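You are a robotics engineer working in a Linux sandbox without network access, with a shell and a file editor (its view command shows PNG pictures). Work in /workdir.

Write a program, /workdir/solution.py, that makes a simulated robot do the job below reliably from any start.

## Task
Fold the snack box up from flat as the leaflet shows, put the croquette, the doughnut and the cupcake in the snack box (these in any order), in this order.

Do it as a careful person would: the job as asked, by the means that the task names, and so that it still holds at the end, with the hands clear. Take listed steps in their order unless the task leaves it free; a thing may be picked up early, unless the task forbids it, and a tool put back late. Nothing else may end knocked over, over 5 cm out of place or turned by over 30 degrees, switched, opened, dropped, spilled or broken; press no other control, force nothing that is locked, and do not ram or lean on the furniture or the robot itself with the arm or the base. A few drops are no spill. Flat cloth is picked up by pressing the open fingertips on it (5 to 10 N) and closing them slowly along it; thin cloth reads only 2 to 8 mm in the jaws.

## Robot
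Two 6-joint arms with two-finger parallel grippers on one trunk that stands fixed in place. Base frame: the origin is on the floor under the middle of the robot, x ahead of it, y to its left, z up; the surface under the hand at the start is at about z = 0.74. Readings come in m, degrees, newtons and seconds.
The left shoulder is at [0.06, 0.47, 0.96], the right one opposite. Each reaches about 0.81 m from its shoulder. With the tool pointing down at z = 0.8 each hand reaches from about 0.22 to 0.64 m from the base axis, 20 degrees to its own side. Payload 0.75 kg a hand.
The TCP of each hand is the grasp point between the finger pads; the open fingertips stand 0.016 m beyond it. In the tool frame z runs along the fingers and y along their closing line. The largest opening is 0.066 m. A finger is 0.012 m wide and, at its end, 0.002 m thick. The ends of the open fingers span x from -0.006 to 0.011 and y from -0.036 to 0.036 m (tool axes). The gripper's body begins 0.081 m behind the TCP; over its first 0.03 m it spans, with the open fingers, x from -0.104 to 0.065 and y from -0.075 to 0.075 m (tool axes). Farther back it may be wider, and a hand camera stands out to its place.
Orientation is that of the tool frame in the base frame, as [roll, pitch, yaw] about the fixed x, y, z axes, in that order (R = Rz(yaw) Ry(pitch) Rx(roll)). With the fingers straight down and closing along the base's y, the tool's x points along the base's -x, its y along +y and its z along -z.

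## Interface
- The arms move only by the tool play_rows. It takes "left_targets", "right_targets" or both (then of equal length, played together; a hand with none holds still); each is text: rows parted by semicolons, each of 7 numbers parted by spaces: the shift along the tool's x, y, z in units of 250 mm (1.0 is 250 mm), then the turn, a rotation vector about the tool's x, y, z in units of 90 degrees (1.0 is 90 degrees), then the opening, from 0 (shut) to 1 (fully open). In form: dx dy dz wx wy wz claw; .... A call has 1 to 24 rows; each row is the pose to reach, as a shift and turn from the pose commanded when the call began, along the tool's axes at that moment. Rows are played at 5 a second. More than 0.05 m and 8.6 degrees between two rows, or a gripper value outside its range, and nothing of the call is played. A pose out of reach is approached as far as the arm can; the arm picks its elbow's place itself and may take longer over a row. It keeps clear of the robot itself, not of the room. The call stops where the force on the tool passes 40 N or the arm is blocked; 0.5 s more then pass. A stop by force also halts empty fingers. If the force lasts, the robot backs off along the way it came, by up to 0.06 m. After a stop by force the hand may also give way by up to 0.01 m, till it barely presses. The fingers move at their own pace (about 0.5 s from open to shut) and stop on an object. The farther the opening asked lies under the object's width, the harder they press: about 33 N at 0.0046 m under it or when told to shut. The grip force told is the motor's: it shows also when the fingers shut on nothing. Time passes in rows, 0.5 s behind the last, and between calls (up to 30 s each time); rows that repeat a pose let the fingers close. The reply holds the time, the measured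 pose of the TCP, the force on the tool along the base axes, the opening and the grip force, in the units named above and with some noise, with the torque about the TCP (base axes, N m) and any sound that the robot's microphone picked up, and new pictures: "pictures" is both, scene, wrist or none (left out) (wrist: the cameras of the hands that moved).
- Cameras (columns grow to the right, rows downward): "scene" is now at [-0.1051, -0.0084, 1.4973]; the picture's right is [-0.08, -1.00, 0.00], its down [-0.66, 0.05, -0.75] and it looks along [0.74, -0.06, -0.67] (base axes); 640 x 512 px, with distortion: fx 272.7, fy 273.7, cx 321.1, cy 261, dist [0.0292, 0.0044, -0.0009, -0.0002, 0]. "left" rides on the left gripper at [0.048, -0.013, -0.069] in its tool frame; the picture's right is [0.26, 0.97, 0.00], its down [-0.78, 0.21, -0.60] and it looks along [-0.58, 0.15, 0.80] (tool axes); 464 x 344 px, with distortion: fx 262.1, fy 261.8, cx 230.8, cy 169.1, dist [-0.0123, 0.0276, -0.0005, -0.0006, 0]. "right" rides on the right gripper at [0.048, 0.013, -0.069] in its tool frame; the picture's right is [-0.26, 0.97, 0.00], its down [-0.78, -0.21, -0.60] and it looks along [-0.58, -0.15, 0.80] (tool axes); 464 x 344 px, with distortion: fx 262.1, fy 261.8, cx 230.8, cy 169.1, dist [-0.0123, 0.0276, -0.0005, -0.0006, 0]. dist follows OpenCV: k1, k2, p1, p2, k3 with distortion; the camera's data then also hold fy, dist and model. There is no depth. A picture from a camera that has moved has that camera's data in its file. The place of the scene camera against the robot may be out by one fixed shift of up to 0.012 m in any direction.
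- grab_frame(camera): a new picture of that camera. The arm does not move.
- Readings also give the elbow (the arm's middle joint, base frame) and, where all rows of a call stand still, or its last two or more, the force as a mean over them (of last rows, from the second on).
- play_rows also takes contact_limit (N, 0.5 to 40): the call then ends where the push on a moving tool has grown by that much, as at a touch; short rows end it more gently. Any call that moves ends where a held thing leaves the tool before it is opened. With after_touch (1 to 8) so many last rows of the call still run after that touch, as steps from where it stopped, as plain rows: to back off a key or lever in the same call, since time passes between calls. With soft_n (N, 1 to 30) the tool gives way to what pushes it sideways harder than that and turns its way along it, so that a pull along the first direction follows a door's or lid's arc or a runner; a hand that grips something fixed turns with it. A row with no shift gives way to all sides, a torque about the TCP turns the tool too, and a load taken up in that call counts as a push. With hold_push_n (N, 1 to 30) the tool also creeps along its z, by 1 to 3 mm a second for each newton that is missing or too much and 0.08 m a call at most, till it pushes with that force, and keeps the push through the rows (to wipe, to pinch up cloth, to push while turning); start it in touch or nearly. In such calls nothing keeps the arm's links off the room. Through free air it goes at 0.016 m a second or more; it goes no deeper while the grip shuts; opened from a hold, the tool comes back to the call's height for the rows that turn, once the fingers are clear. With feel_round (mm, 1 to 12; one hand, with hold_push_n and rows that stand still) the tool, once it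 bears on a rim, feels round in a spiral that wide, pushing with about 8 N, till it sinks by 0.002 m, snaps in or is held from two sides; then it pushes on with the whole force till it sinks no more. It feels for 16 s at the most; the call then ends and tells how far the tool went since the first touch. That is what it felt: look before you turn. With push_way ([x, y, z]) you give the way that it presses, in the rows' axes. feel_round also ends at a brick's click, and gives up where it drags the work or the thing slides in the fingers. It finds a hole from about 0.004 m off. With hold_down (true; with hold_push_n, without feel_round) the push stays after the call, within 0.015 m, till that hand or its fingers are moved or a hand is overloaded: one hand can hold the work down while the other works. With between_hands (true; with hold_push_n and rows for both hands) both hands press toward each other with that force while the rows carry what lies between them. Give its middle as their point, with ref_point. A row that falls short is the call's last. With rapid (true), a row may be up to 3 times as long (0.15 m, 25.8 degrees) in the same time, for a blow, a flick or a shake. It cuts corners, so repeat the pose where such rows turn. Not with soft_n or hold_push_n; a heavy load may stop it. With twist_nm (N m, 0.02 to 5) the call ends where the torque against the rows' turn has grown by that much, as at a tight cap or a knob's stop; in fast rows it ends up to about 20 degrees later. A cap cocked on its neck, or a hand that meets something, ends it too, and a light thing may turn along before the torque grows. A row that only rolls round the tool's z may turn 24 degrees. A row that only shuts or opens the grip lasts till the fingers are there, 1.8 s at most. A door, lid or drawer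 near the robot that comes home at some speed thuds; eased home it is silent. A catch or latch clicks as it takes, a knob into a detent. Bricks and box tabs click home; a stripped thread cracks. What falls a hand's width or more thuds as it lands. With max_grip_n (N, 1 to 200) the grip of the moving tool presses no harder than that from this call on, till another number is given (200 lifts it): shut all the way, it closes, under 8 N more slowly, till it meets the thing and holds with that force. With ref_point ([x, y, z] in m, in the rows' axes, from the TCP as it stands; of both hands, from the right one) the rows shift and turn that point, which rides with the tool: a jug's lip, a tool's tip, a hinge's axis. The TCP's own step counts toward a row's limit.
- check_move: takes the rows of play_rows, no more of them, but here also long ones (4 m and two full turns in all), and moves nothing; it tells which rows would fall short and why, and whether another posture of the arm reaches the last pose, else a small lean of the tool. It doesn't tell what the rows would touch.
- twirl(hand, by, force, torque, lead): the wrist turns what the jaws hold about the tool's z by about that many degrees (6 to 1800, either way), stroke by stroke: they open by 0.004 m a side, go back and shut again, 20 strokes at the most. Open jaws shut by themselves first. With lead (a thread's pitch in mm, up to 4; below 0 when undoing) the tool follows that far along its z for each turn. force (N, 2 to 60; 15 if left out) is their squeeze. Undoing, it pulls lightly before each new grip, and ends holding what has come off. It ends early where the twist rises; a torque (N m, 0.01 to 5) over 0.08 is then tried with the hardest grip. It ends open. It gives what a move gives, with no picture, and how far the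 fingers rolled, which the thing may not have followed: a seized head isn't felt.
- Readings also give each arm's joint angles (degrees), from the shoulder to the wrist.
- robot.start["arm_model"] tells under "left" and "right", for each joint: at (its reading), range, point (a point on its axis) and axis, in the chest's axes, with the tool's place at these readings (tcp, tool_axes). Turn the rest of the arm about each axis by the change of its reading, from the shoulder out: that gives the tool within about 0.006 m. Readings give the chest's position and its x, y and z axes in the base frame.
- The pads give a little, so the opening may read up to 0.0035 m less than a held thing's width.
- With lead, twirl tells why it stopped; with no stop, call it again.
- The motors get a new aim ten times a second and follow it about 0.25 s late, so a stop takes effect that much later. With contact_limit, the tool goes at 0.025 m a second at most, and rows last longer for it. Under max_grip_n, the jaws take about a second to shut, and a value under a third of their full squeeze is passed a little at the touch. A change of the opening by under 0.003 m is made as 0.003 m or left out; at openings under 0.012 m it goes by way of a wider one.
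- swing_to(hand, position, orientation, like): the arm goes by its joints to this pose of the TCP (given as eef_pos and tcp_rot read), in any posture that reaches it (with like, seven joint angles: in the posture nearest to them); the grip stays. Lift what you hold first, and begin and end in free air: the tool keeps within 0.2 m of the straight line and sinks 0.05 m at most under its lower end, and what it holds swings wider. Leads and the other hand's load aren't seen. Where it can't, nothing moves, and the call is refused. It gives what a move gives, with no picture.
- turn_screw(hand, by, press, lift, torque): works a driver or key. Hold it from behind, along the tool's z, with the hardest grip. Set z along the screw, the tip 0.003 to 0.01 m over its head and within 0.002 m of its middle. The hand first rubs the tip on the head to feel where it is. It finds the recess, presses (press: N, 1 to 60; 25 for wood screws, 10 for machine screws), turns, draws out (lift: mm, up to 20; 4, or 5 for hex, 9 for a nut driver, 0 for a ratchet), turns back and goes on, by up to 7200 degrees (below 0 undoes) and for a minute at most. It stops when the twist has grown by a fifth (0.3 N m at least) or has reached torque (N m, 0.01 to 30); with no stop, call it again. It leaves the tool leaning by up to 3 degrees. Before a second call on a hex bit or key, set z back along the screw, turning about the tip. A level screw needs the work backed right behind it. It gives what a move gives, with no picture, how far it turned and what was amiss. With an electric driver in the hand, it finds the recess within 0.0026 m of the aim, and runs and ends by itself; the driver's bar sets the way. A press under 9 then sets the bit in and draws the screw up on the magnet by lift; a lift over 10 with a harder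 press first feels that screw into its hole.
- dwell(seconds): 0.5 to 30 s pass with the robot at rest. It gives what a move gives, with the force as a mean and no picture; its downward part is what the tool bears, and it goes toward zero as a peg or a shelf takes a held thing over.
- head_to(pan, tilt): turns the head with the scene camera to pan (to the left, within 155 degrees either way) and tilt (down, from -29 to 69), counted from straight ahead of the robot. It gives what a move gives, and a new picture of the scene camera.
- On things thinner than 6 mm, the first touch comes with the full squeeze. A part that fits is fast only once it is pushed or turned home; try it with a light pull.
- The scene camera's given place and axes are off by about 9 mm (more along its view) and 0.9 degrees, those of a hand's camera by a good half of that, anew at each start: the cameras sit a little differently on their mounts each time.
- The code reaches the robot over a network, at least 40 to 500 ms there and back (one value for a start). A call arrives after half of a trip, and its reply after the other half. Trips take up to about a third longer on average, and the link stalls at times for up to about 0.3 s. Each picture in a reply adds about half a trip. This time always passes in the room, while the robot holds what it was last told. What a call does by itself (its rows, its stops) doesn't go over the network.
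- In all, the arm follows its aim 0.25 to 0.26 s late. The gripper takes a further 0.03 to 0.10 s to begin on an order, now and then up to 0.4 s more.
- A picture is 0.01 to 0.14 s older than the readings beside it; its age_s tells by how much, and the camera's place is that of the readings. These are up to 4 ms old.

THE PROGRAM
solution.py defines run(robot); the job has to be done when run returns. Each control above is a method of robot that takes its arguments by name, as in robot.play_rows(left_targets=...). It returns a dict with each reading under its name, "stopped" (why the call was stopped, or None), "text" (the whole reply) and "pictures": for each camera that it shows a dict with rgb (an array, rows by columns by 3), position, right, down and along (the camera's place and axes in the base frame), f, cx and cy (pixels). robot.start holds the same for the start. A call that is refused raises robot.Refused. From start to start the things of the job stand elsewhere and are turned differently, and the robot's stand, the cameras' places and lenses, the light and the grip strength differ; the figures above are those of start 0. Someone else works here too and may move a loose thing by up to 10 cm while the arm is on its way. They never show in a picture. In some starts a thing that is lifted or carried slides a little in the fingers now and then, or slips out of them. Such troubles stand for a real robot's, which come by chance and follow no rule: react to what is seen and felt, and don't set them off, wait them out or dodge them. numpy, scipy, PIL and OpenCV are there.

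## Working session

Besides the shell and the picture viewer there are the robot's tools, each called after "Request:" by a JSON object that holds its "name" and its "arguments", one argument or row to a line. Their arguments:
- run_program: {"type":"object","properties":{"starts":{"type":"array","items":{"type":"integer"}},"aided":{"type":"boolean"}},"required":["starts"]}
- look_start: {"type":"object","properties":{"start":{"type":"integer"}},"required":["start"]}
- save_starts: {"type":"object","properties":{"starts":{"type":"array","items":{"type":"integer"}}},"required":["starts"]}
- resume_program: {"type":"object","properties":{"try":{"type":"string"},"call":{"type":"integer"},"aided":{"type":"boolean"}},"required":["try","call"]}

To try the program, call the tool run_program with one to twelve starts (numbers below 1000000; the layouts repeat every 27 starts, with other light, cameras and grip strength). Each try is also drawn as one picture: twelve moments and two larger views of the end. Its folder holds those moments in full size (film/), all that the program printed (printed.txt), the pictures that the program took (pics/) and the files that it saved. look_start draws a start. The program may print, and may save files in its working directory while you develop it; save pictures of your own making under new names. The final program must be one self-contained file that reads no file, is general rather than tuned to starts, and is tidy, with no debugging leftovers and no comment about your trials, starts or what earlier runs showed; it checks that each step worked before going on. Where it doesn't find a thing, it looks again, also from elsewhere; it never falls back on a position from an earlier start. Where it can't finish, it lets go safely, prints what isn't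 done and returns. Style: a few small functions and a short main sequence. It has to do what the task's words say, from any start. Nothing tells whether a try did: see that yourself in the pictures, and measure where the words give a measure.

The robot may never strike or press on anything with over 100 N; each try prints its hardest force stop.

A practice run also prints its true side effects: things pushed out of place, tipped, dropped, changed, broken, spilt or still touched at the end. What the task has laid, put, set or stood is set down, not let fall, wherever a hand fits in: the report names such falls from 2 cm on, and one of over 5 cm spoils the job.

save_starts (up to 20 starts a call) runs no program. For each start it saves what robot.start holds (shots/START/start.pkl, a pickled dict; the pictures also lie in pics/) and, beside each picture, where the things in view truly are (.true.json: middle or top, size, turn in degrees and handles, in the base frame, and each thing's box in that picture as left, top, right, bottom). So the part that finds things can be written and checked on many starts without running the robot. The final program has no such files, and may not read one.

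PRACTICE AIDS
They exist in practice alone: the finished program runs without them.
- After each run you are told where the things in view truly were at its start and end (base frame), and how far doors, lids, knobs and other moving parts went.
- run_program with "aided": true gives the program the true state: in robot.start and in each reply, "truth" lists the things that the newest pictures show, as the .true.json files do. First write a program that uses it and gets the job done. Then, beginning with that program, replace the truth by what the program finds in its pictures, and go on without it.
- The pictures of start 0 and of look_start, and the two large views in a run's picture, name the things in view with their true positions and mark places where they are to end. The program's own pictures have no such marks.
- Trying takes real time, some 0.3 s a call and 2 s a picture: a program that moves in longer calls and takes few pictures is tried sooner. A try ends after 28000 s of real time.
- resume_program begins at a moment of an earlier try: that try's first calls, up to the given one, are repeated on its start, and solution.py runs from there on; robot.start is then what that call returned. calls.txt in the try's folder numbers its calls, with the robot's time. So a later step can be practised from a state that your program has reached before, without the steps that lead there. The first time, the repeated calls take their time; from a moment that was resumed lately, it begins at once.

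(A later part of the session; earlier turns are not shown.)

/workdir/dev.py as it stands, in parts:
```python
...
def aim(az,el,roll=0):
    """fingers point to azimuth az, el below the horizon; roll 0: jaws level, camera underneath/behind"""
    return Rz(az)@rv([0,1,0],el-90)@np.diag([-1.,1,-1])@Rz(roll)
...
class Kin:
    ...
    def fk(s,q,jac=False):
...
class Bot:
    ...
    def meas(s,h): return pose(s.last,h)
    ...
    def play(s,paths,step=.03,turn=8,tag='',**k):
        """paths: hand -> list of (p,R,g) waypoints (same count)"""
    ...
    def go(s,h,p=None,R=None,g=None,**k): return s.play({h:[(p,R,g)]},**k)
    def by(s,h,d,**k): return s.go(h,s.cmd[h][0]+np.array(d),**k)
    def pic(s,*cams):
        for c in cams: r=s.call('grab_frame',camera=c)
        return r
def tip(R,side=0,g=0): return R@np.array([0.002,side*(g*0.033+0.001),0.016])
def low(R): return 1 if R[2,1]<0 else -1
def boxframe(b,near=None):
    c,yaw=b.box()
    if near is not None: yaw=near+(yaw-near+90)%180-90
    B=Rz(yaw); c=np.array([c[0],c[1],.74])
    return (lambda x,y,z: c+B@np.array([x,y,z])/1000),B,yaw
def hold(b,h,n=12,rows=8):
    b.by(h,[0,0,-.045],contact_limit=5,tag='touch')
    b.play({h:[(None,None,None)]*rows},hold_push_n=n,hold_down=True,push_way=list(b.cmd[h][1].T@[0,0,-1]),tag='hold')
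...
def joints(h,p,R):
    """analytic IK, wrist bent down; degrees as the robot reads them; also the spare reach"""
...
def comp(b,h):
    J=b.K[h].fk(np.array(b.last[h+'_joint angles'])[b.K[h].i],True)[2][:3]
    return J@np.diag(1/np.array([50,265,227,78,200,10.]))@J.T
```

```bash
cd /workdir; ls; cat dev.py
```

```text
__pycache__
dev.py
fake.py
fitk.py
last.sh
pics
runs
shots
solution.py
start0
tools_v.py
v
import numpy as np, pickle, json, re
from scipy.spatial.transform import Rotation as Rot
np.set_printoptions(precision=3,suppress=True,linewidth=200)
HANDS=('left','right')
def unit(v):
    v=np.array(v,float); return v/np.linalg.norm(v)
def rv(axis,deg): return Rot.from_rotvec(unit(axis)*np.radians(deg)).as_matrix()
def Rz(d): return rv([0,0,1],d)
def frame(z,y=None,x=None):
    z=unit(z)
    if y is None: y=np.cross(z,x)
    y=unit(np.array(y,float)-z*np.dot(y,z))
    return np.column_stack([np.cross(y,z),y,z])
def aim(az,el,roll=0):
    """fingers point to azimuth az, el below the horizon; roll 0: jaws level, camera underneath/behind"""
    return Rz(az)@rv([0,1,0],el-90)@np.diag([-1.,1,-1])@Rz(roll)
def pose(r,h):
    return np.array(r[h+'_eef_pos']), Rot.from_euler('xyz',r[h+'_tcp_rot'],degrees=True).as_matrix()
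class Kin:
    def __init__(s,m):
        s.i=[0,1,3,4,5,6]
        s.at=np.array(m['at'])[s.i]; s.pt=np.array(m['point'])[s.i]+[0,0,.96]; s.ax=np.array(m['axis'])[s.i]
        s.rng=np.array(m['range'])[s.i]; s.tcp=np.array(m['tcp'])+[0,0,.96]; s.R=Rot.from_matrix(np.array(m['tool_axes']).T).as_matrix()
    def fk(s,q,jac=False):
        R=np.eye(3); t=np.zeros(3); P=[];A=[]
        for k in range(6):
            p=R@s.pt[k]+t; a=R@s.ax[k]; P.append(p);A.append(a)
            Q=rv(a,q[k]-s.at[k]); R=Q@R; t=Q@(t-p)+p
        p=R@s.tcp+t
        if jac:
            P=np.array(P);A=np.array(A)
            return p,R@s.R,np.vstack([np.cross(A,p-P).T,A.T]),P
        return p,R@s.R
    def ik(s,p,R,q):
        q=np.array(q,float)
        for _ in range(60):
            p1,R1,J,_=s.fk(q,True)
            e=np.r_[p-p1,Rot.from_matrix(R@R1.T).as_rotvec()]
            if np.abs(e).max()<1e-4: break
            d=np.degrees(J.T@np.linalg.solve(J@J.T+1e-4*np.eye(6),e))
            q=np.clip(q+d*min(1,20/np.abs(d).max()),s.rng[:,0],s.rng[:,1])
        return q,np.linalg.norm(e[:3]),np.degrees(np.linalg.norm(e[3:]))
SHORT={'front wall':'F','back wall':'B','left front ear':'lfe','left back ear':'lbe','right front ear':'rfe','right back ear':'rbe','left outer wall':'lo','left wall top':'lt','left inner wall':'li','right outer wall':'ro','right wall top':'rt','right inner wall':'ri'}
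class Bot:
    def __init__(s,robot):
        s.r=robot; s.last=robot.start; s.T={}
        s.cmd={h:pose(robot.start,h) for h in HANDS}; s.g={h:(1 if robot.start[h+'_opening']>.06 else robot.start[h+'_opening']/.066) for h in HANDS}
        s.K={h:Kin(robot.start['arm_model'][h] if 'arm_model' in robot.start else pickle.load(open('/workdir/shots/14/start.pkl','rb'))['arm_model'][h]) for h in HANDS}
        s.log=open('log.txt','w'); s.n=0; s.lax=False; s.rec=[]; s.npic=0; s.both=True; s.take(robot.start,0)
    def p(s,*a): print(*a,file=s.log,flush=True)
    def take(s,r,n=1):
        s.n+=n; s.last={**s.last,**r}
        for t in r.get('truth',[]): s.T[t['name']]=t
        return r
    def box(s):
        b=s.T['snack box']; return np.array(b['centre']),b['yaw']
    def state(s):
        now={t['name']:t for t in s.last.get('truth',[])}
        b=now.get('snack box')
        return (f"box{b['centre']} y{b['yaw']:.0f} t{b['tilt']} " if b else '')+' '.join(f"{v}{now['snack box '+k]['now']:.0f}" for k,v in SHORT.items() if 'snack box '+k in now and abs(now['snack box '+k]['now'])>.5)
    def meas(s,h): return pose(s.last,h)
    def report(s,hs,tag=''):
        r=s.last
        s.p(f"#{s.n} {tag}",*[f"{h[0]}:{(np.array(r[h+'_eef_pos'])*1000).round().astype(int)} e{((s.meas(h)[0]-s.cmd[h][0])*1000).round().astype(int)} F{np.array(r[h+'_force']).round().astype(int)} o{r[h+'_opening']*1000:.0f}" for h in hs],'|',s.state(),(r['stopped'] or '').replace('the force on the tool changed by as much as was asked; the commanded pose now lies on the row\'s line, as far along as the tool got','touch'),*[f'{k}={r[k]}' for k in r if 'sound' in k or 'heard' in k])
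    def call(s,name,**k):
        r=s.take(getattr(s.r,name)(**k))
        if r['pictures']: pickle.dump(r,open(f'pic{s.n:03d}.pkl','wb'))
        return r
    def play(s,paths,step=.03,turn=8,tag='',**k):
        """paths: hand -> list of (p,R,g) waypoints (same count)"""
        hs=list(paths); rows={h:[] for h in hs}; cur={h:(*s.cmd[h],s.g[h]) for h in hs}
        for i in range(len(paths[hs[0]])):
            nxt={}
            for h in hs:
                p,R,g=paths[h][i]
                nxt[h]=(cur[h][0] if p is None else np.array(p,float),cur[h][1] if R is None else R,cur[h][2] if g is None else g)
            W={h:Rot.from_matrix(cur[h][1].T@nxt[h][1]).as_rotvec() for h in hs}
            n=int(max(max(np.linalg.norm(nxt[h][0]-cur[h][0])/step,np.degrees(np.linalg.norm(W[h]))/turn) for h in hs))+1
            for j in range(1,n+1):
                for h in hs:
                    rows[h].append((cur[h][0]+(nxt[h][0]-cur[h][0])*j/n,cur[h][1]@Rot.from_rotvec(W[h]*j/n).as_matrix(),cur[h][2]+(nxt[h][2]-cur[h][2])*j/n))
            cur=nxt
        N=len(rows[hs[0]]); pics=k.pop('pictures',None)
        for a in range(0,N,20):
            arg={}
            for h in hs:
                p0,R0=s.cmd[h]
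                arg[h+'_targets']=';'.join(' '.join('%.5f'%v for v in [*(R0.T@(p-p0)/.25),*(Rot.from_matrix(R0.T@R).as_rotvec()/(np.pi/2)),g]) for p,R,g in rows[h][a:a+20])
            if pics and a+20>=N: arg['pictures']=pics
            off={h:s.meas(h)[0]-s.cmd[h][0] for h in hs}
            r=s.call('play_rows',**arg,**k)
            for h in hs:
                p,R,g=rows[h][a:a+20][-1]; before=s.cmd[h]; s.cmd[h]=(p,R); s.g[h]=g
                if r['stopped']:
                    m=re.search(r'in row (\d+)',r['stopped'])
                    if m and "row's line" in r['stopped']:
                        i=int(m.group(1))-1; seq=[before]+[x[:2] for x in rows[h][a:a+20]]
                        (p0,R0),(p1,R1)=seq[i],seq[i+1]; d=p1-p0
                        t=np.clip((s.meas(h)[0]-off[h]-p0)@d/max(d@d,1e-9),-2,1)
                        s.cmd[h]=(p0+t*d,R0@Rot.from_rotvec(Rot.from_matrix(R0.T@R1).as_rotvec()*max(t,0)).as_matrix())
                    else: s.cmd[h]=s.meas(h)
            s.rec.append(({h:s.cmd[h] for h in HANDS},{a:v for a,v in r.items() if a not in('pictures','text')},tag,hs)); pickle.dump(s.rec,open('rec.pkl','wb'))
            extra=[l for l in r['text'].split('\n') if not l.startswith(('time','left_','right_','chest','head','left joints','right joints','stopped in'))]
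            s.report(HANDS if s.both else hs,tag)
            if extra: s.p('     ',extra)
            if 'out of reach' in r['text'] and not s.lax: raise SystemExit('out of reach')
            if r['stopped']: break
        return r
    def go(s,h,p=None,R=None,g=None,**k): return s.play({h:[(p,R,g)]},**k)
    def by(s,h,d,**k): return s.go(h,s.cmd[h][0]+np.array(d),**k)
    def pic(s,*cams):
        for c in cams: r=s.call('grab_frame',camera=c)
        return r
def tip(R,side=0,g=0): return R@np.array([0.002,side*(g*0.033+0.001),0.016])
def low(R): return 1 if R[2,1]<0 else -1
def boxframe(b,near=None):
    c,yaw=b.box()
    if near is not None: yaw=near+(yaw-near+90)%180-90
    B=Rz(yaw); c=np.array([c[0],c[1],.74])
    return (lambda x,y,z: c+B@np.array([x,y,z])/1000),B,yaw
def hold(b,h,n=12,rows=8):
    b.by(h,[0,0,-.045],contact_limit=5,tag='touch')
    b.play({h:[(None,None,None)]*rows},hold_push_n=n,hold_down=True,push_way=list(b.cmd[h][1].T@[0,0,-1]),tag='hold')
def servo(b,h,p,R=None,n=2,tol=.0015,**k):
    b.go(h,p,R,**k)
    for _ in range(n):
        e=np.array(p)-b.meas(h)[0]
        if np.linalg.norm(e)<tol: break
        b.by(h,e)
SH={'left':np.array([.06,.47,.96]),'right':np.array([.06,-.47,.96])}
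R0=np.array([[0,0,1.],[0,1,0],[-1,0,0]])
def joints(h,p,R):
    """analytic IK, wrist bent down; degrees as the robot reads them; also the spare reach"""
    w=np.array(p)-.2*R[:,2]-SH[h]; a=np.arctan2(w[1],w[0]); r=np.hypot(w[0],w[1]); d=np.linalg.norm(w)
    L1,L2=.3059,.3; dd=min(d,L1+L2-1e-6); e=np.arctan2(w[2],r)
    up=e+np.arccos((L1**2+dd**2-L2**2)/(2*L1*dd)); fo=e-np.arccos((L2**2+dd**2-L1**2)/(2*L2*dd))
    M=(Rz(np.degrees(a))@rv([0,1,0],-np.degrees(fo))).T@R@R0.T
    q6=np.degrees(np.arccos(np.clip(M[0,0],-1,1))); q5=np.degrees(np.arctan2(M[1,0],-M[2,0])); q7=np.degrees(np.arctan2(M[0,1],M[0,2]))
    q2=78.75-np.degrees(up); s=1 if h=='right' else -1
    return np.array([s*np.degrees(a),q2,90-q2-np.degrees(fo),s*q5,q6,s*q7]),L1+L2-d
def J(h,p,R):
    q,m=joints(h,p,R); return f"{q.round().astype(int)} spare{m*1000:.0f}"

def comp(b,h):
    J=b.K[h].fk(np.array(b.last[h+'_joint angles'])[b.K[h].i],True)[2][:3]
    return J@np.diag(1/np.array([50,265,227,78,200,10.]))@J.T
```

```bash
cd /workdir; cat solution.py; cat tools_v.py; cat fake.py; cat last.sh; ls runs; ls start0 start0/pics
```

```text
import sys; sys.path.insert(0,'/workdir')
from dev import *
def ang(b,n='front wall'): return b.T['snack box '+n]['now']
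def run(robot):
    b=Bot(robot); b.both=False
    b.play({'left':[([.25,.35,.98],aim(-50,70),1)],'right':[([.33,-.25,.95],aim(60,60),0)]})
    b.pic('scene')
    W,B,yaw=boxframe(b,-135)
    R=aim(100,55,90)
    b.go('right',W(10,25,30)-tip(R),R); hold(b,'right',25)
    for el,az,N,step in [(70,0,15,.012),(85,0,15,.012),(45,40,15,.012),(45,40,15,.003),(35,45,15,.012)]:
        W,B,yaw=boxframe(b,-135)
        R=aim(yaw+90-az,el,-90); side=low(R)
        b.go('left',W(0,-135,60)-tip(R,side,1),R)
        b.go('left',W(0,-125,20)-tip(R,side,1),R)
        b.by('left',[0,0,-.035],contact_limit=5,tag=f'touch el{el}')
        n=B@[0,1,0]; up=np.array([0,0,1.]); C=comp(b,'left')
        p0=b.meas('left')[0]
        b.by('left',n*.012+up*.003,tag='slide',step=.01)
        p0=b.meas('left')[0]
        b.go('left',p0+C@(N*n-2*up),tag='load',step=.01)
        p0=b.meas('left')[0]
        path=[]
        for th in np.radians([5,10,20,30,40,45]):
            a=n*np.cos(th)-up*np.sin(th); t=n*np.sin(th)+up*np.cos(th)
            path.append((p0+.048*(n-a)+C@(N*a+t*min(4,th*12)+3*t),None,None))
        b.play({'left':path},step=step,tag='lift')
        b.by('left',-n*.04,tag='off')
        if ang(b)>8: break
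    b.pic('left','scene')
import cv2, numpy as np, sys
def montage(files, cols, out, crop=None, scale=1, labels=None):
    ims=[]
    for i,f in enumerate(files):
        im=cv2.imread(f) if isinstance(f,str) else f
        if crop: im=im[crop[1]:crop[3],crop[0]:crop[2]]
        im=cv2.resize(im,None,fx=scale,fy=scale,interpolation=cv2.INTER_CUBIC if scale>=1 else cv2.INTER_AREA)
        if labels: cv2.putText(im,str(labels[i]),(3,14),0,0.5,(0,255,255),1)
        ims.append(im)
    h=max(i.shape[0] for i in ims); w=max(i.shape[1] for i in ims)
    rows=(len(ims)+cols-1)//cols
    M=np.zeros((rows*h,cols*w,3),np.uint8)
    for i,im in enumerate(ims):
        M[(i//cols)*h:(i//cols)*h+im.shape[0],(i%cols)*w:(i%cols)*w+im.shape[1]]=im
    cv2.imwrite(out,M)
def project(pic,P):
    P=np.asarray(P,float)-np.array(pic['position']); z=P@np.array(pic['along'])
    x=P@np.array(pic['right'])/z; y=P@np.array(pic['down'])/z
    k1,k2,p1,p2,k3=pic['dist']; r=x*x+y*y; s=1+r*(k1+r*(k2+r*k3))
    u=pic['f']*(x*s+2*p1*x*y+p2*(r+2*x*x))+pic['cx']; v=pic['fy']*(y*s+p1*(r+2*y*y)+2*p2*x*y)+pic['cy']
    return np.where(z>0,u,-1e3),np.where(z>0,v,-1e3)
def topview(pic,x0=.05,x1=.9,y0=-.6,y1=.6,res=.003,z=.741):
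    X,Y=np.meshgrid(np.arange(x1,x0,-res),np.arange(y1,y0,-res),indexing='ij')
    u,v=project(pic,np.dstack([X,Y,np.full_like(X,z)]))
    return cv2.remap(np.ascontiguousarray(pic['rgb'][...,::-1]),u.astype('f4'),v.astype('f4'),cv2.INTER_LINEAR)
import sys,os,runpy,copy
sys.path.insert(0,'/workdir')
from dev import *
class Fake:
    class Refused(Exception): pass
    def __init__(s,n):
        s.start=pickle.load(open(f'/workdir/shots/{n}/start.pkl','rb'))
        T={}
        for c in ['scene','left','right']:
            for t in json.load(open(f'/workdir/shots/{n}/pics/000_{c}.true.json'))['things']: T[t['name']]=t
        s.start['truth']=list(T.values()); s.P={h:pose(s.start,h) for h in HANDS}; s.g={h:1 for h in HANDS}; s.n=0; s.warn=set()
    def reply(s,stopped=None):
        r={k:v for k,v in s.start.items() if k!='arm_model'}; r['stopped']=stopped; r['text']='time'; r['pictures']={}; s.n+=1
        for h in HANDS:
            p,R=s.P[h]; r[h+'_eef_pos']=list(p); r[h+'_tcp_rot']=list(Rot.from_matrix(R).as_euler('xyz',degrees=True)); r[h+'_opening']=s.g[h]*.066
            r[h+'_joint angles']=list(np.insert(joints(h,p,R)[0],2,0))
        return r
    def play_rows(s,left_targets=None,right_targets=None,contact_limit=None,**k):
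        stopped=None
        for h,t in (('left',left_targets),('right',right_targets)):
            if not t: continue
            p0,R0=s.P[h]; rows=np.array([r.split() for r in t.split(';')],float); assert len(rows)<=24
            for i,r in enumerate(rows):
                p,R=p0+R0@r[:3]*.25,R0@Rot.from_rotvec(r[3:6]*np.pi/2).as_matrix(); s.g[h]=r[6]
                z=(p+tip(R,low(R),r[6]))[2]
                if z<.741: 
                    p=p+[0,0,.741-z]
                    if contact_limit: stopped=f"stopped in row {i+1} row's line"
                s.P[h]=(p,R); q,m=joints(h,p,R)
                if (m<.005 or q[4]<10 or q[4]>122 or abs(q[5])>172 or q[1]>69 or abs(q[3])>150) and (s.n,h) not in s.warn: s.warn.add((s.n,h)); print('call',s.n+1,h,J(h,p,R))
                if stopped: break
        return s.reply(stopped)
    def swing_to(s,hand,position,orientation,like=None):
        s.P[hand]=(np.array(position),Rot.from_euler('xyz',orientation,degrees=True).as_matrix()); return s.reply()
    def __getattr__(s,n): return lambda **k: s.reply()
os.makedirs('/tmp/fake',exist_ok=True); os.chdir('/tmp/fake')
runpy.run_path('/workdir/solution.py')['run'](Fake(int(sys.argv[1]))); print('fake ok')
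d=$(ls -d /workdir/runs/* | tail -1); echo $d; cat $d/log.txt | cut -c1-260; ls $d/pics/*.png | xargs -n1 basename | tr '\n' ' '
003_start0
004_start6
005_start6
006_start6
007_start6
008_start6
009_start6
010_start14
011_start14
012_start14
013_start14
014_start14
015_start14
016_start14
start0:
pics

start0/pics:
000_left.json
000_left.png
000_right.json
000_right.png
000_scene.json
000_scene.png
```

```bash
cd /workdir; ./last.sh; nproc; free -g | head -2
```

```text
/workdir/runs/016_start14
#1  l:[249 348 980] e[-1 -2  1] F[ 1 -2  1] o66 r:[ 332 -252  953] e[ 3 -2  3] F[0 1 2] o0 | box[0.412, 0.004, 0.741] y-131 t0  
#3  r:[430 -36 779] e[ 2 -7 -4] F[-4 -3  2] o0 | box[0.412, 0.004, 0.741] y-131 t0  
#4 touch r:[431 -33 751] e[ 3 -5 -4] F[1 2 1] o0 | box[0.413, 0.006, 0.741] y-131 t0  stopped in row 2 (right hand): touch
#5 hold r:[438 -26 750] e[10  3 -5] F[-7 -8 22] o0 | box[0.419, 0.014, 0.741] y-131 t0  
#6  l:[340  89 830] e[1 2 3] F[-1  3  0] o66 | box[0.42, 0.015, 0.741] y-131 t0  
#7  l:[345  81 789] e[-1  0  3] F[-1  3  2] o66 | box[0.42, 0.015, 0.741] y-131 t0  
#8 touch el70 l:[346  80 767] e[0 0 3] F[-2  3  6] o66 | box[0.42, 0.015, 0.741] y-131 t0  stopped in row 2 (left hand): touch
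#9 slide l:[354  71 771] e[-1 -1  4] F[-1  2  1] o66 | box[0.42, 0.015, 0.741] y-131 t0  
#10 load l:[372  68 784] e[-2 -1  3] F[-2  2  1] o66 | box[0.421, 0.015, 0.741] y-131 t0  
#11 lift l:[398  61 816] e[-4  1 -9] F[-2  1 -3] o66 | box[0.421, 0.015, 0.741] y-131 t0  
#12 off l:[374  86 821] e[ 3  0 -4] F[ 3 -2 -1] o66 | box[0.421, 0.015, 0.741] y-131 t0  
#13  l:[347  85 823] e[2 2 4] F[-2  2  1] o66 | box[0.421, 0.015, 0.741] y-131 t0  
#14  l:[351  78 784] e[-1  1  5] F[-2  4  1] o66 | box[0.421, 0.015, 0.741] y-131 t0  
#15 touch el85 l:[352  77 761] e[0 0 5] F[0 1 3] o66 | box[0.421, 0.016, 0.741] y-131 t0  stopped in row 2 (left hand): touch
#16 slide l:[360  68 766] e[-2 -2  8] F[-2  2  1] o66 | box[0.421, 0.016, 0.741] y-131 t0  
#17 load l:[380  65 783] e[-1 -1  7] F[-2  3  1] o66 | box[0.421, 0.016, 0.741] y-131 t0  
#18 lift l:[409  56 828] e[-1 -1  6] F[-3  3 -1] o66 | box[0.421, 0.016, 0.741] y-131 t0  
#19 off l:[383  83 821] e[ 3 -1 -2] F[ 3 -3 -1] o66 | box[0.421, 0.016, 0.741] y-131 t0  
#20  l:[324  89 837] e[ 1 -3  2] F[ 2 -3  0] o66 | box[0.421, 0.016, 0.741] y-131 t0  
#21  l:[328  85 802] e[-3 -1  7] F[-2  2  2] o66 | box[0.421, 0.016, 0.741] y-131 t0  
#22 touch el45 l:[331  83 781] e[ 0 -2  7] F[ 0 -1  1] o66 | box[0.421, 0.016, 0.741] y-131 t0  stopped in row 2 (left hand): touch
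#23 slide l:[338  76 786] e[-1 -2  9] F[-3  2  1] o66 | box[0.421, 0.016, 0.741] y-131 t0  
#24 load l:[356  78 793] e[-4  0 -3] F[ 0  0 -3] o66 | box[0.421, 0.016, 0.741] y-131 t0  
#25 lift l:[384  72 829] e[-4  0 -4] F[ 0  1 -2] o66 | box[0.421, 0.016, 0.741] y-131 t0  
#26 off l:[358  94 835] e[ 1 -4  2] F[ 3 -2 -1] o66 | box[0.422, 0.017, 0.741] y-131 t0  
#27  l:[327  92 838] e[ 3 -2  3] F[ 2 -2 -1] o66 | box[0.422, 0.017, 0.741] y-131 t0  
#28  l:[332  87 804] e[1 0 8] F[-2  2  2] o66 | box[0.422, 0.017, 0.741] y-131 t0  
#29 touch el45 l:[334  86 781] e[2 0 8] F[ 0 -2  1] o66 | box[0.422, 0.017, 0.741] y-131 t0  stopped in row 2 (left hand): touch
#30 slide l:[341  78 786] e[ 0 -1 10] F[-2  2  3] o66 | box[0.422, 0.017, 0.741] y-131 t0  
#31 load l:[358  80 794] e[-5  1 -2] F[ 0 -1 -2] o66 | box[0.422, 0.017, 0.741] y-131 t0  
#32 lift l:[385  74 830] e[-4  0 -3] F[-1  0 -2] o66 | box[0.422, 0.017, 0.741] y-131 t0  
#33 off l:[360  96 836] e[ 0 -4  3] F[ 2 -3 -2] o66 | box[0.422, 0.017, 0.741] y-131 t0  
#34  l:[324  96 841] e[ 1 -3  4] F[ 2 -2 -2] o66 | box[0.422, 0.017, 0.741] y-131 t0  
#35  l:[329  92 807] e[-2 -1 10] F[-2  1  2] o66 | box[0.422, 0.017, 0.741] y-131 t0  
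#36 touch el35 l:[330  91 784] e[ 0 -2 10] F[-2  3  3] o66 | box[0.422, 0.017, 0.741] y-131 t0  stopped in row 2 (left hand): touch
#37 slide l:[340  83 789] e[ 1 -2 12] F[-2  2  2] o66 | box[0.422, 0.017, 0.741] y-131 t0  
#38 load l:[357  84 799] e[-5 -1  1] F[-1  0 -3] o66 | box[0.422, 0.017, 0.741] y-131 t0  
#39 lift l:[385  79 837] e[-4  0 -1] F[ 0  0 -2] o66 | box[0.422, 0.017, 0.741] y-131 t0  
#40 off l:[360 101 843] e[ 1 -4  5] F[ 3 -1 -2] o66 | box[0.422, 0.018, 0.741] y-131 t0  
000_left.png 000_right.png 000_scene.png 002_scene.png 051_left.png 052_scene.png 2
               total        used        free      shared  buff/cache   available
Mem:               3           0           3           0           0           3
```

View /workdir/start0/pics/000_scene.png

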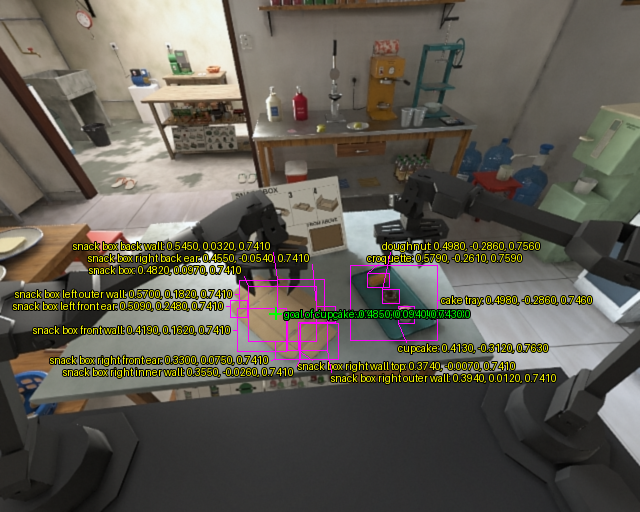

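```bash
cd /workdir; python3 - <<'E'
s=open('dev.py').read()
s=s.replace("t=np.clip((s.meas(h)[0]-off[h]-p0)@d/max(d@d,1e-9),-2,1)","t=np.clip((s.meas(h)[0]-p0)@d/max(d@d,1e-9),-2,1)")
open('dev.py','w').write(s)
E
cat > solution.py <<'E'
import sys; sys.path.insert(0,'/workdir')
from dev import *
def ang(b,n='front wall'): return b.T['snack box '+n]['now']
def run(robot):
    b=Bot(robot); b.both=False
    b.play({'left':[([.25,.35,.98],aim(-50,70),1)],'right':[([.33,-.25,.95],aim(60,60),0)]})
    b.pic('scene')
    W,B,yaw=boxframe(b,-135)
    R=aim(100,55,90)
    b.go('right',W(10,15,30)-tip(R),R); hold(b,'right',28)
    for el,az,N,step in [(80,0,15,.012),(60,0,15,.012),(45,40,15,.012)]:
        W,B,yaw=boxframe(b,-135)
        R=aim(yaw+90-az,el,-90); side=low(R)
        b.go('left',W(0,-135,60)-tip(R,side,1),R)
        b.go('left',W(0,-127,20)-tip(R,side,1),R)
        b.by('left',[0,0,-.035],contact_limit=5,tag=f'touch el{el}')
        n=B@[0,1,0]; up=np.array([0,0,1.]); C=comp(b,'left')
        b.by('left',n*.018-up*.001,tag='slide',step=.01)
        p0=b.meas('left')[0]
        b.go('left',p0+C@(N*n-4*up),tag='load',step=.01)
        p0=b.meas('left')[0]
        for th in np.radians([0,8,16,26,36,46]):
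            a=n*np.cos(th)-up*np.sin(th); t=n*np.sin(th)+up*np.cos(th)
            b.go('left',p0+.048*(n-a)+C@(N*a+t*min(4,th*12)+1*t),step=step,tag='lift')
        b.by('left',-n*.04,tag='off')
        if ang(b)>8: break
    b.pic('left','scene')
E
python3 fake.py 14; pip list 2>/dev/null | head -30
```

```text
call 30 left [ 53  23 116  17   6  73] spare238
fake ok
```

Request:
{"name": "run_program", "arguments": {
  "starts": [14],
  "aided": true
}}

```text
start 14: the program ran to its end; ended at 52 s after 43 calls; force stops 1, the hardest at 40 N; side effects: snack box is still touched; picture: runs/017_start14/film.png
truly, at the start (base frame, m): snack box middle [0.412, 0.004, 0.741], turned -131.0 degrees; croquette middle [0.527, -0.312, 0.759], turned -81.0 degrees; snack box inside top [0.415, 0.001, 0.743], turned -131.0 degrees; doughnut middle [0.443, -0.325, 0.756], turned -81.0 degrees; cupcake middle [0.356, -0.339, 0.763], turned -81.0 degrees; snack box right front ear middle [0.263, -0.031, 0.741], turned to 0.0 degrees (shut 90.0, open 0.0); snack box front wall middle [0.344, 0.063, 0.741], turned to 0.0 degrees (shut 90.0, open 0.0); snack box right outer wall middle [0.331, -0.088, 0.741], turned to 0.0 degrees (shut 90.0, open 0.0); snack box right wall top middle [0.313, -0.109, 0.741], turned to 0.0 degrees (shut 90.0, open 0.0); cake tray middle [0.443, -0.325, 0.746], turned -81.0 degrees; snack box right inner wall middle [0.295, -0.129, 0.741], turned to 0.0 degrees (shut 90.0, open 0.0); snack box left front ear middle [0.427, 0.156, 0.741], turned to 0.0 degrees (shut 90.0, open 0.0); snack box right back ear middle [0.397, -0.149, 0.741], turned to 0.0 degrees (shut 90.0, open 0.0); snack box back wall middle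 [0.48, -0.056, 0.741], turned to 0.0 degrees (shut 90.0, open 0.0); snack box left outer wall middle [0.493, 0.095, 0.741], turned to 0.0 degrees (shut 90.0, open 0.0); snack box left wall top middle [0.511, 0.116, 0.741], turned to 0.0 degrees (shut 90.0, open 0.0)
truly, at the end (base frame, m): snack box middle [0.434, 0.008, 0.742], turned -128.0 degrees; croquette middle [0.527, -0.312, 0.759], turned -81.0 degrees; snack box inside top [0.437, 0.006, 0.743], turned -128.0 degrees; doughnut middle [0.443, -0.325, 0.756], turned -81.0 degrees; cupcake middle [0.356, -0.339, 0.763], turned -81.0 degrees; snack box back wall middle [0.506, -0.047, 0.742], turned to 0.3 degrees (shut 90.0, open 0.0); snack box front wall middle [0.362, 0.064, 0.742], turned to 0.1 degrees (shut 90.0, open 0.0); snack box right outer wall middle [0.359, -0.089, 0.742], turned to 0.5 degrees (shut 90.0, open 0.0); snack box right back ear middle [0.429, -0.145, 0.742], turned to 0.0 degrees (shut 90.0, open 0.0); snack box left front ear middle [0.439, 0.161, 0.742], turned to 0.1 degrees (shut 90.0, open 0.0); snack box right wall top middle [0.342, -0.111, 0.742], turned to -0.0 degrees (shut 90.0, open 0.0); snack box left outer wall middle [0.509, 0.105, 0.741], turned to -0.0 degrees (shut 90.0, open 0.0); snack box right front ear middle [0.287, -0.036, 0.742], turned to 0.0 degrees (shut 90.0, open 0.0); snack box left back ear middle [0.581, 0.052, 0.742], turned to 0.0 degrees (shut 90.0, open 0.0); snack box right inner wall middle [0.326, -0.132, 0.742], turned to -0.0 degrees (shut 90.0, open 0.0); snack box left wall top middle [0.526, 0.127, 0.742], turned to 0.3 degrees (shut 90.0, open 0.0)
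truly, parts that move: snack box right front ear turns from 90 (shut) to 0 (open) degrees: 0 at the start, 0 to 0 on the way, 0 at the end; snack box front wall turns from 90 (shut) to 0 (open) degrees: 0 at the start, 0 to 0.8 on the way, 0.1 at the end; snack box right outer wall turns from 90 (shut) to 0 (open) degrees: 0 at the start, 0 to 0.8 on the way, 0.5 at the end; snack box right wall top turns from 90 (shut) to 0 (open) degrees: 0 at the start, 0 to 0 on the way, -0 at the end; snack box right inner wall turns from 90 (shut) to 0 (open) degrees: 0 at the start, 0 to 0 on the way, -0 at the end; snack box left front ear turns from 90 (shut) to 0 (open) degrees: 0 at the start, 0 to 0.1 on the way, 0.1 at the end; snack box right back ear turns from 90 (shut) to 0 (open) degrees: 0 at the start, 0 to 0 on the way, 0 at the end; snack box back wall turns from 90 (shut) to 0 (open) degrees: 0 at the start, 0 to 0.3 on the way, 0.3 at the end
```

```bash
cd /workdir; ./last.sh
```

```text
/workdir/runs/017_start14
#1  l:[250 349 981] e[ 0 -1  1] F[ 2 -1  1] o66 r:[ 333 -252  953] e[ 3 -2  3] F[0 1 2] o0 | box[0.412, 0.004, 0.741] y-131 t0  
#3  r:[422 -29 779] e[ 1 -7 -4] F[-4 -4  2] o0 | box[0.412, 0.004, 0.741] y-131 t0  
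#4 touch r:[422 -26 751] e[ 2 -4  0] F[0 1 2] o0 | box[0.413, 0.005, 0.741] y-131 t0  stopped in row 2 (right hand): touch
#5 hold r:[430 -16 750] e[10  6 -1] F[ -8 -10  25] o0 | box[0.421, 0.015, 0.741] y-131 t0  
#6  l:[344  87 825] e[1 2 3] F[-2  3  0] o66 | box[0.422, 0.017, 0.741] y-131 t0  
#7  l:[349  80 784] e[-1  0  3] F[-2  3  2] o66 | box[0.422, 0.017, 0.741] y-131 t0  
#8 touch el80 l:[350  78 763] e[ 0 -1  0] F[-1  1  2] o66 | box[0.422, 0.017, 0.741] y-131 t0  stopped in row 2 (left hand): touch
#9 slide l:[354  72 762] e[-9  4  0] F[-11  12  10] o66 | box[0.422, 0.017, 0.741] y-131 t0  
#10 load l:[357  72 763] e[0 0 0] F[0 1 0] o66 | box[0.426, 0.017, 0.741] y-131 t0 F1 ro1 stopped in row 2 (right hand): the force on the tool passed its limit at 40 N (the readings are from after the stop); the commanded pose is now the measured one
      ['stops so far: 1, the hardest at 40 N']
#11 lift l:[375  68 778] e[-4 -1  2] F[-2  3  0] o66 | box[0.426, 0.017, 0.741] y-131 t0 F1 ro1 
      ['stops so far: 1, the hardest at 40 N']
#12 lift l:[374  69 778] e[-5  1 -5] F[-1  1  0] o66 | box[0.426, 0.017, 0.741] y-131 t0 F1 ro1 
      ['stops so far: 1, the hardest at 40 N']
#13 lift l:[374  70 780] e[-6  2 -9] F[-1  1 -2] o66 | box[0.426, 0.017, 0.741] y-131 t0 F1 ro1 
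      ['stops so far: 1, the hardest at 40 N']
#14 lift l:[375  70 782] e[ -7   3 -12] F[ 0  0 -2] o66 | box[0.426, 0.017, 0.741] y-131 t0 F1 ro1 
      ['stops so far: 1, the hardest at 40 N']
#15 lift l:[377  70 786] e[ -6   3 -12] F[ 0  0 -1] o66 | box[0.426, 0.017, 0.741] y-131 t0 F1 ro1 
      ['stops so far: 1, the hardest at 40 N']
#16 lift l:[378  68 789] e[ -6   3 -11] F[ 0  0 -2] o66 | box[0.426, 0.017, 0.741] y-131 t0 F1 ro1 
      ['stops so far: 1, the hardest at 40 N']
#17 off l:[355  91 794] e[ 1  1 -6] F[ 4 -3 -2] o66 | box[0.426, 0.017, 0.741] y-131 t0 F1 ro1 
      ['stops so far: 1, the hardest at 40 N']
#18  l:[342  94 826] e[ 1  1 -4] F[ 3 -3 -2] o66 | box[0.426, 0.017, 0.741] y-131 t0 F1 ro1 
      ['stops so far: 1, the hardest at 40 N']
#19  l:[345  89 793] e[-3  1  2] F[-2  2  1] o66 | box[0.426, 0.017, 0.741] y-131 t0 F1 ro1 
      ['stops so far: 1, the hardest at 40 N']
#20 touch el60 l:[346  88 771] e[-2  0  0] F[ 0 -1  3] o66 | box[0.426, 0.017, 0.741] y-131 t0 F1 ro1 stopped in row 2 (left hand): touch
      ['stops so far: 1, the hardest at 40 N']
#21 slide l:[356  76 771] e[-5  0  1] F[-3  3  1] o66 | box[0.429, 0.014, 0.742] y-130 t0 ro1 
      ['stops so far: 1, the hardest at 40 N']
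#22 load l:[368  76 777] e[-4  0 -2] F[-1  2  1] o66 | box[0.431, 0.01, 0.741] y-129 t0  
      ['stops so far: 1, the hardest at 40 N']
#23 lift l:[382  73 786] e[-5  1 -4] F[-2  3  0] o66 | box[0.431, 0.01, 0.741] y-129 t0  
      ['stops so far: 1, the hardest at 40 N']
#24 lift l:[382  75 785] e[ -6   3 -11] F[-1  0 -2] o66 | box[0.431, 0.01, 0.741] y-129 t0  
      ['stops so far: 1, the hardest at 40 N']
#25 lift l:[382  74 790] e[ -7   3 -13] F[ 0  0 -1] o66 | box[0.431, 0.01, 0.741] y-129 t0  
      ['stops so far: 1, the hardest at 40 N']
#26 lift l:[384  74 796] e[ -6   4 -12] F[ 0  1 -3] o66 | box[0.431, 0.01, 0.741] y-129 t0  
      ['stops so far: 1, the hardest at 40 N']
#27 lift l:[386  73 799] e[ -6   3 -13] F[-1  0 -2] o66 | box[0.431, 0.01, 0.741] y-129 t0  
      ['stops so far: 1, the hardest at 40 N']
#28 lift l:[387  71 802] e[ -7   3 -12] F[ 0  0 -2] o66 | box[0.431, 0.01, 0.741] y-129 t0  
      ['stops so far: 1, the hardest at 40 N']
#29 off l:[365  96 808] e[ 1  1 -6] F[ 3 -2 -1] o66 | box[0.431, 0.01, 0.741] y-129 t0  
      ['stops so far: 1, the hardest at 40 N']
#30  l:[329  81 833] e[-1 -2 -3] F[ 2 -2 -1] o66 | box[0.431, 0.01, 0.741] y-129 t0  
      ['stops so far: 1, the hardest at 40 N']
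#31  l:[332  78 797] e[-5  1  2] F[-2  1  2] o66 | box[0.431, 0.01, 0.741] y-129 t0  
      ['stops so far: 1, the hardest at 40 N']
#32 touch el45 l:[335  77 781] e[-2 -1  0] F[ 1 -2  1] o66 | box[0.431, 0.01, 0.741] y-129 t0  stopped in row 2 (left hand): touch
      ['stops so far: 1, the hardest at 40 N']
#33 slide l:[346  66 782] e[-4 -1  2] F[-2  1  1] o66 | box[0.431, 0.01, 0.741] y-129 t0  
      ['stops so far: 1, the hardest at 40 N']
#34 load l:[365  70 787] e[-4  0 -2] F[-2  1  0] o66 | box[0.434, 0.008, 0.742] y-128 t0  
      ['stops so far: 1, the hardest at 40 N']
#35 lift l:[386  71 797] e[-5  0 -3] F[-2  2  0] o66 | box[0.434, 0.008, 0.742] y-128 t0  
      ['stops so far: 1, the hardest at 40 N']
#36 lift l:[384  73 796] e[ -7   1 -11] F[ 0  0 -2] o66 | box[0.434, 0.008, 0.742] y-128 t0  
      ['stops so far: 1, the hardest at 40 N']
#37 lift l:[386  72 802] e[ -7   2 -11] F[-1  0 -3] o66 | box[0.434, 0.008, 0.742] y-128 t0  
      ['stops so far: 1, the hardest at 40 N']
#38 lift l:[387  72 807] e[ -7   2 -11] F[-1  0 -2] o66 | box[0.434, 0.008, 0.742] y-128 t0  
      ['stops so far: 1, the hardest at 40 N']
#39 lift l:[388  71 810] e[ -7   2 -12] F[-1  0 -2] o66 | box[0.434, 0.008, 0.742] y-128 t0  
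      ['stops so far: 1, the hardest at 40 N']
#40 lift l:[390  69 813] e[ -6   2 -12] F[-1  0 -3] o66 | box[0.434, 0.008, 0.742] y-128 t0  
      ['stops so far: 1, the hardest at 40 N']
#41 off l:[365  91 819] e[ 0 -1 -5] F[ 2 -2 -2] o66 | box[0.434, 0.008, 0.742] y-128 t0  
      ['stops so far: 1, the hardest at 40 N']
000_left.png 000_right.png 000_scene.png 002_scene.png 051_left.png 052_scene.png 
```

```bash
cd /workdir; cat >> dev.py <<'E'

def C_at(b,h,p,R):
    J=b.K[h].fk(joints(h,p,R)[0],True)[2][:3]
    return J@np.diag(1/np.array([50,265,227,78,200,10.]))@J.T
UP=np.array([0,0,1.])
E
python3 - <<'E'
s=open('/workdir/dev.py').read()
s=s.replace("'stopped in'))]","'stopped in','stops so far'))]")
open('/workdir/dev.py','w').write(s)
E
cat > solution.py <<'E'
import sys; sys.path.insert(0,'/workdir')
from dev import *
def ang(b,n='front wall'): return b.T['snack box '+n]['now']
def run(robot):
    b=Bot(robot); b.both=True
    b.play({'left':[([.25,.35,.98],aim(-50,70),1)],'right':[([.33,-.25,.95],aim(60,60),0)]})
    b.pic('scene')
    W,B,yaw=boxframe(b,-135)
    RH=aim(100,55,90)
    b.go('right',W(10,15,30)-tip(RH),RH); b.by('right',[0,0,-.045],contact_limit=5,tag='touch')
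    for el,az,N in [(80,0,14),(60,0,14),(45,40,14)]:
        W,B,yaw=boxframe(b,-135)
        R=aim(yaw+90-az,el,-90); side=low(R)
        b.play({'left':[(W(0,-135,60)-tip(R,side,1),R,1),(W(0,-127,20)-tip(R,side,1),R,1)]})
        b.by('left',[0,0,-.035],contact_limit=5,tag=f'touch el{el}')
        n=B@[0,1,0]; C=comp(b,'left'); CH=comp(b,'right'); h0=b.meas('right')[0]
        b.play({'left':[(None,None,None)]*2,'right':[(h0+CH@(-20*UP),None,None)]*2},tag='press')
        h0=b.meas('right')[0]
        b.play({'left':[(b.meas('left')[0]+n*.016+C@(-2*UP),None,None)],'right':[(h0+CH@(-20*UP),None,None)]},tag='slide',step=.008)
        p0=b.meas('left')[0]
        L=[(p0+C@(N*n-4*UP),None,None)]*2
        for th in np.radians([0,15,30,45]):
            a=n*np.cos(th)-UP*np.sin(th); t=n*np.sin(th)+UP*np.cos(th)
            L.append((p0+.048*(n-a)+C@(N*a+t*min(4,th*12)+1*t),None,None))
        H=[(h0+CH@(-20*UP-.3*N*n),None,None)]*len(L)
        b.play({'left':L,'right':H},tag='lift',pictures='wrist')
        b.play({'left':[(b.meas('left')[0]-n*.03,None,None)],'right':[(h0,None,None)]},tag='off')
        if ang(b)>8: break
    b.pic('scene')
E
python3 fake.py 14
```

```text
call 17 left [ 54  22 117  11   5  80] spare241
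fake ok
```

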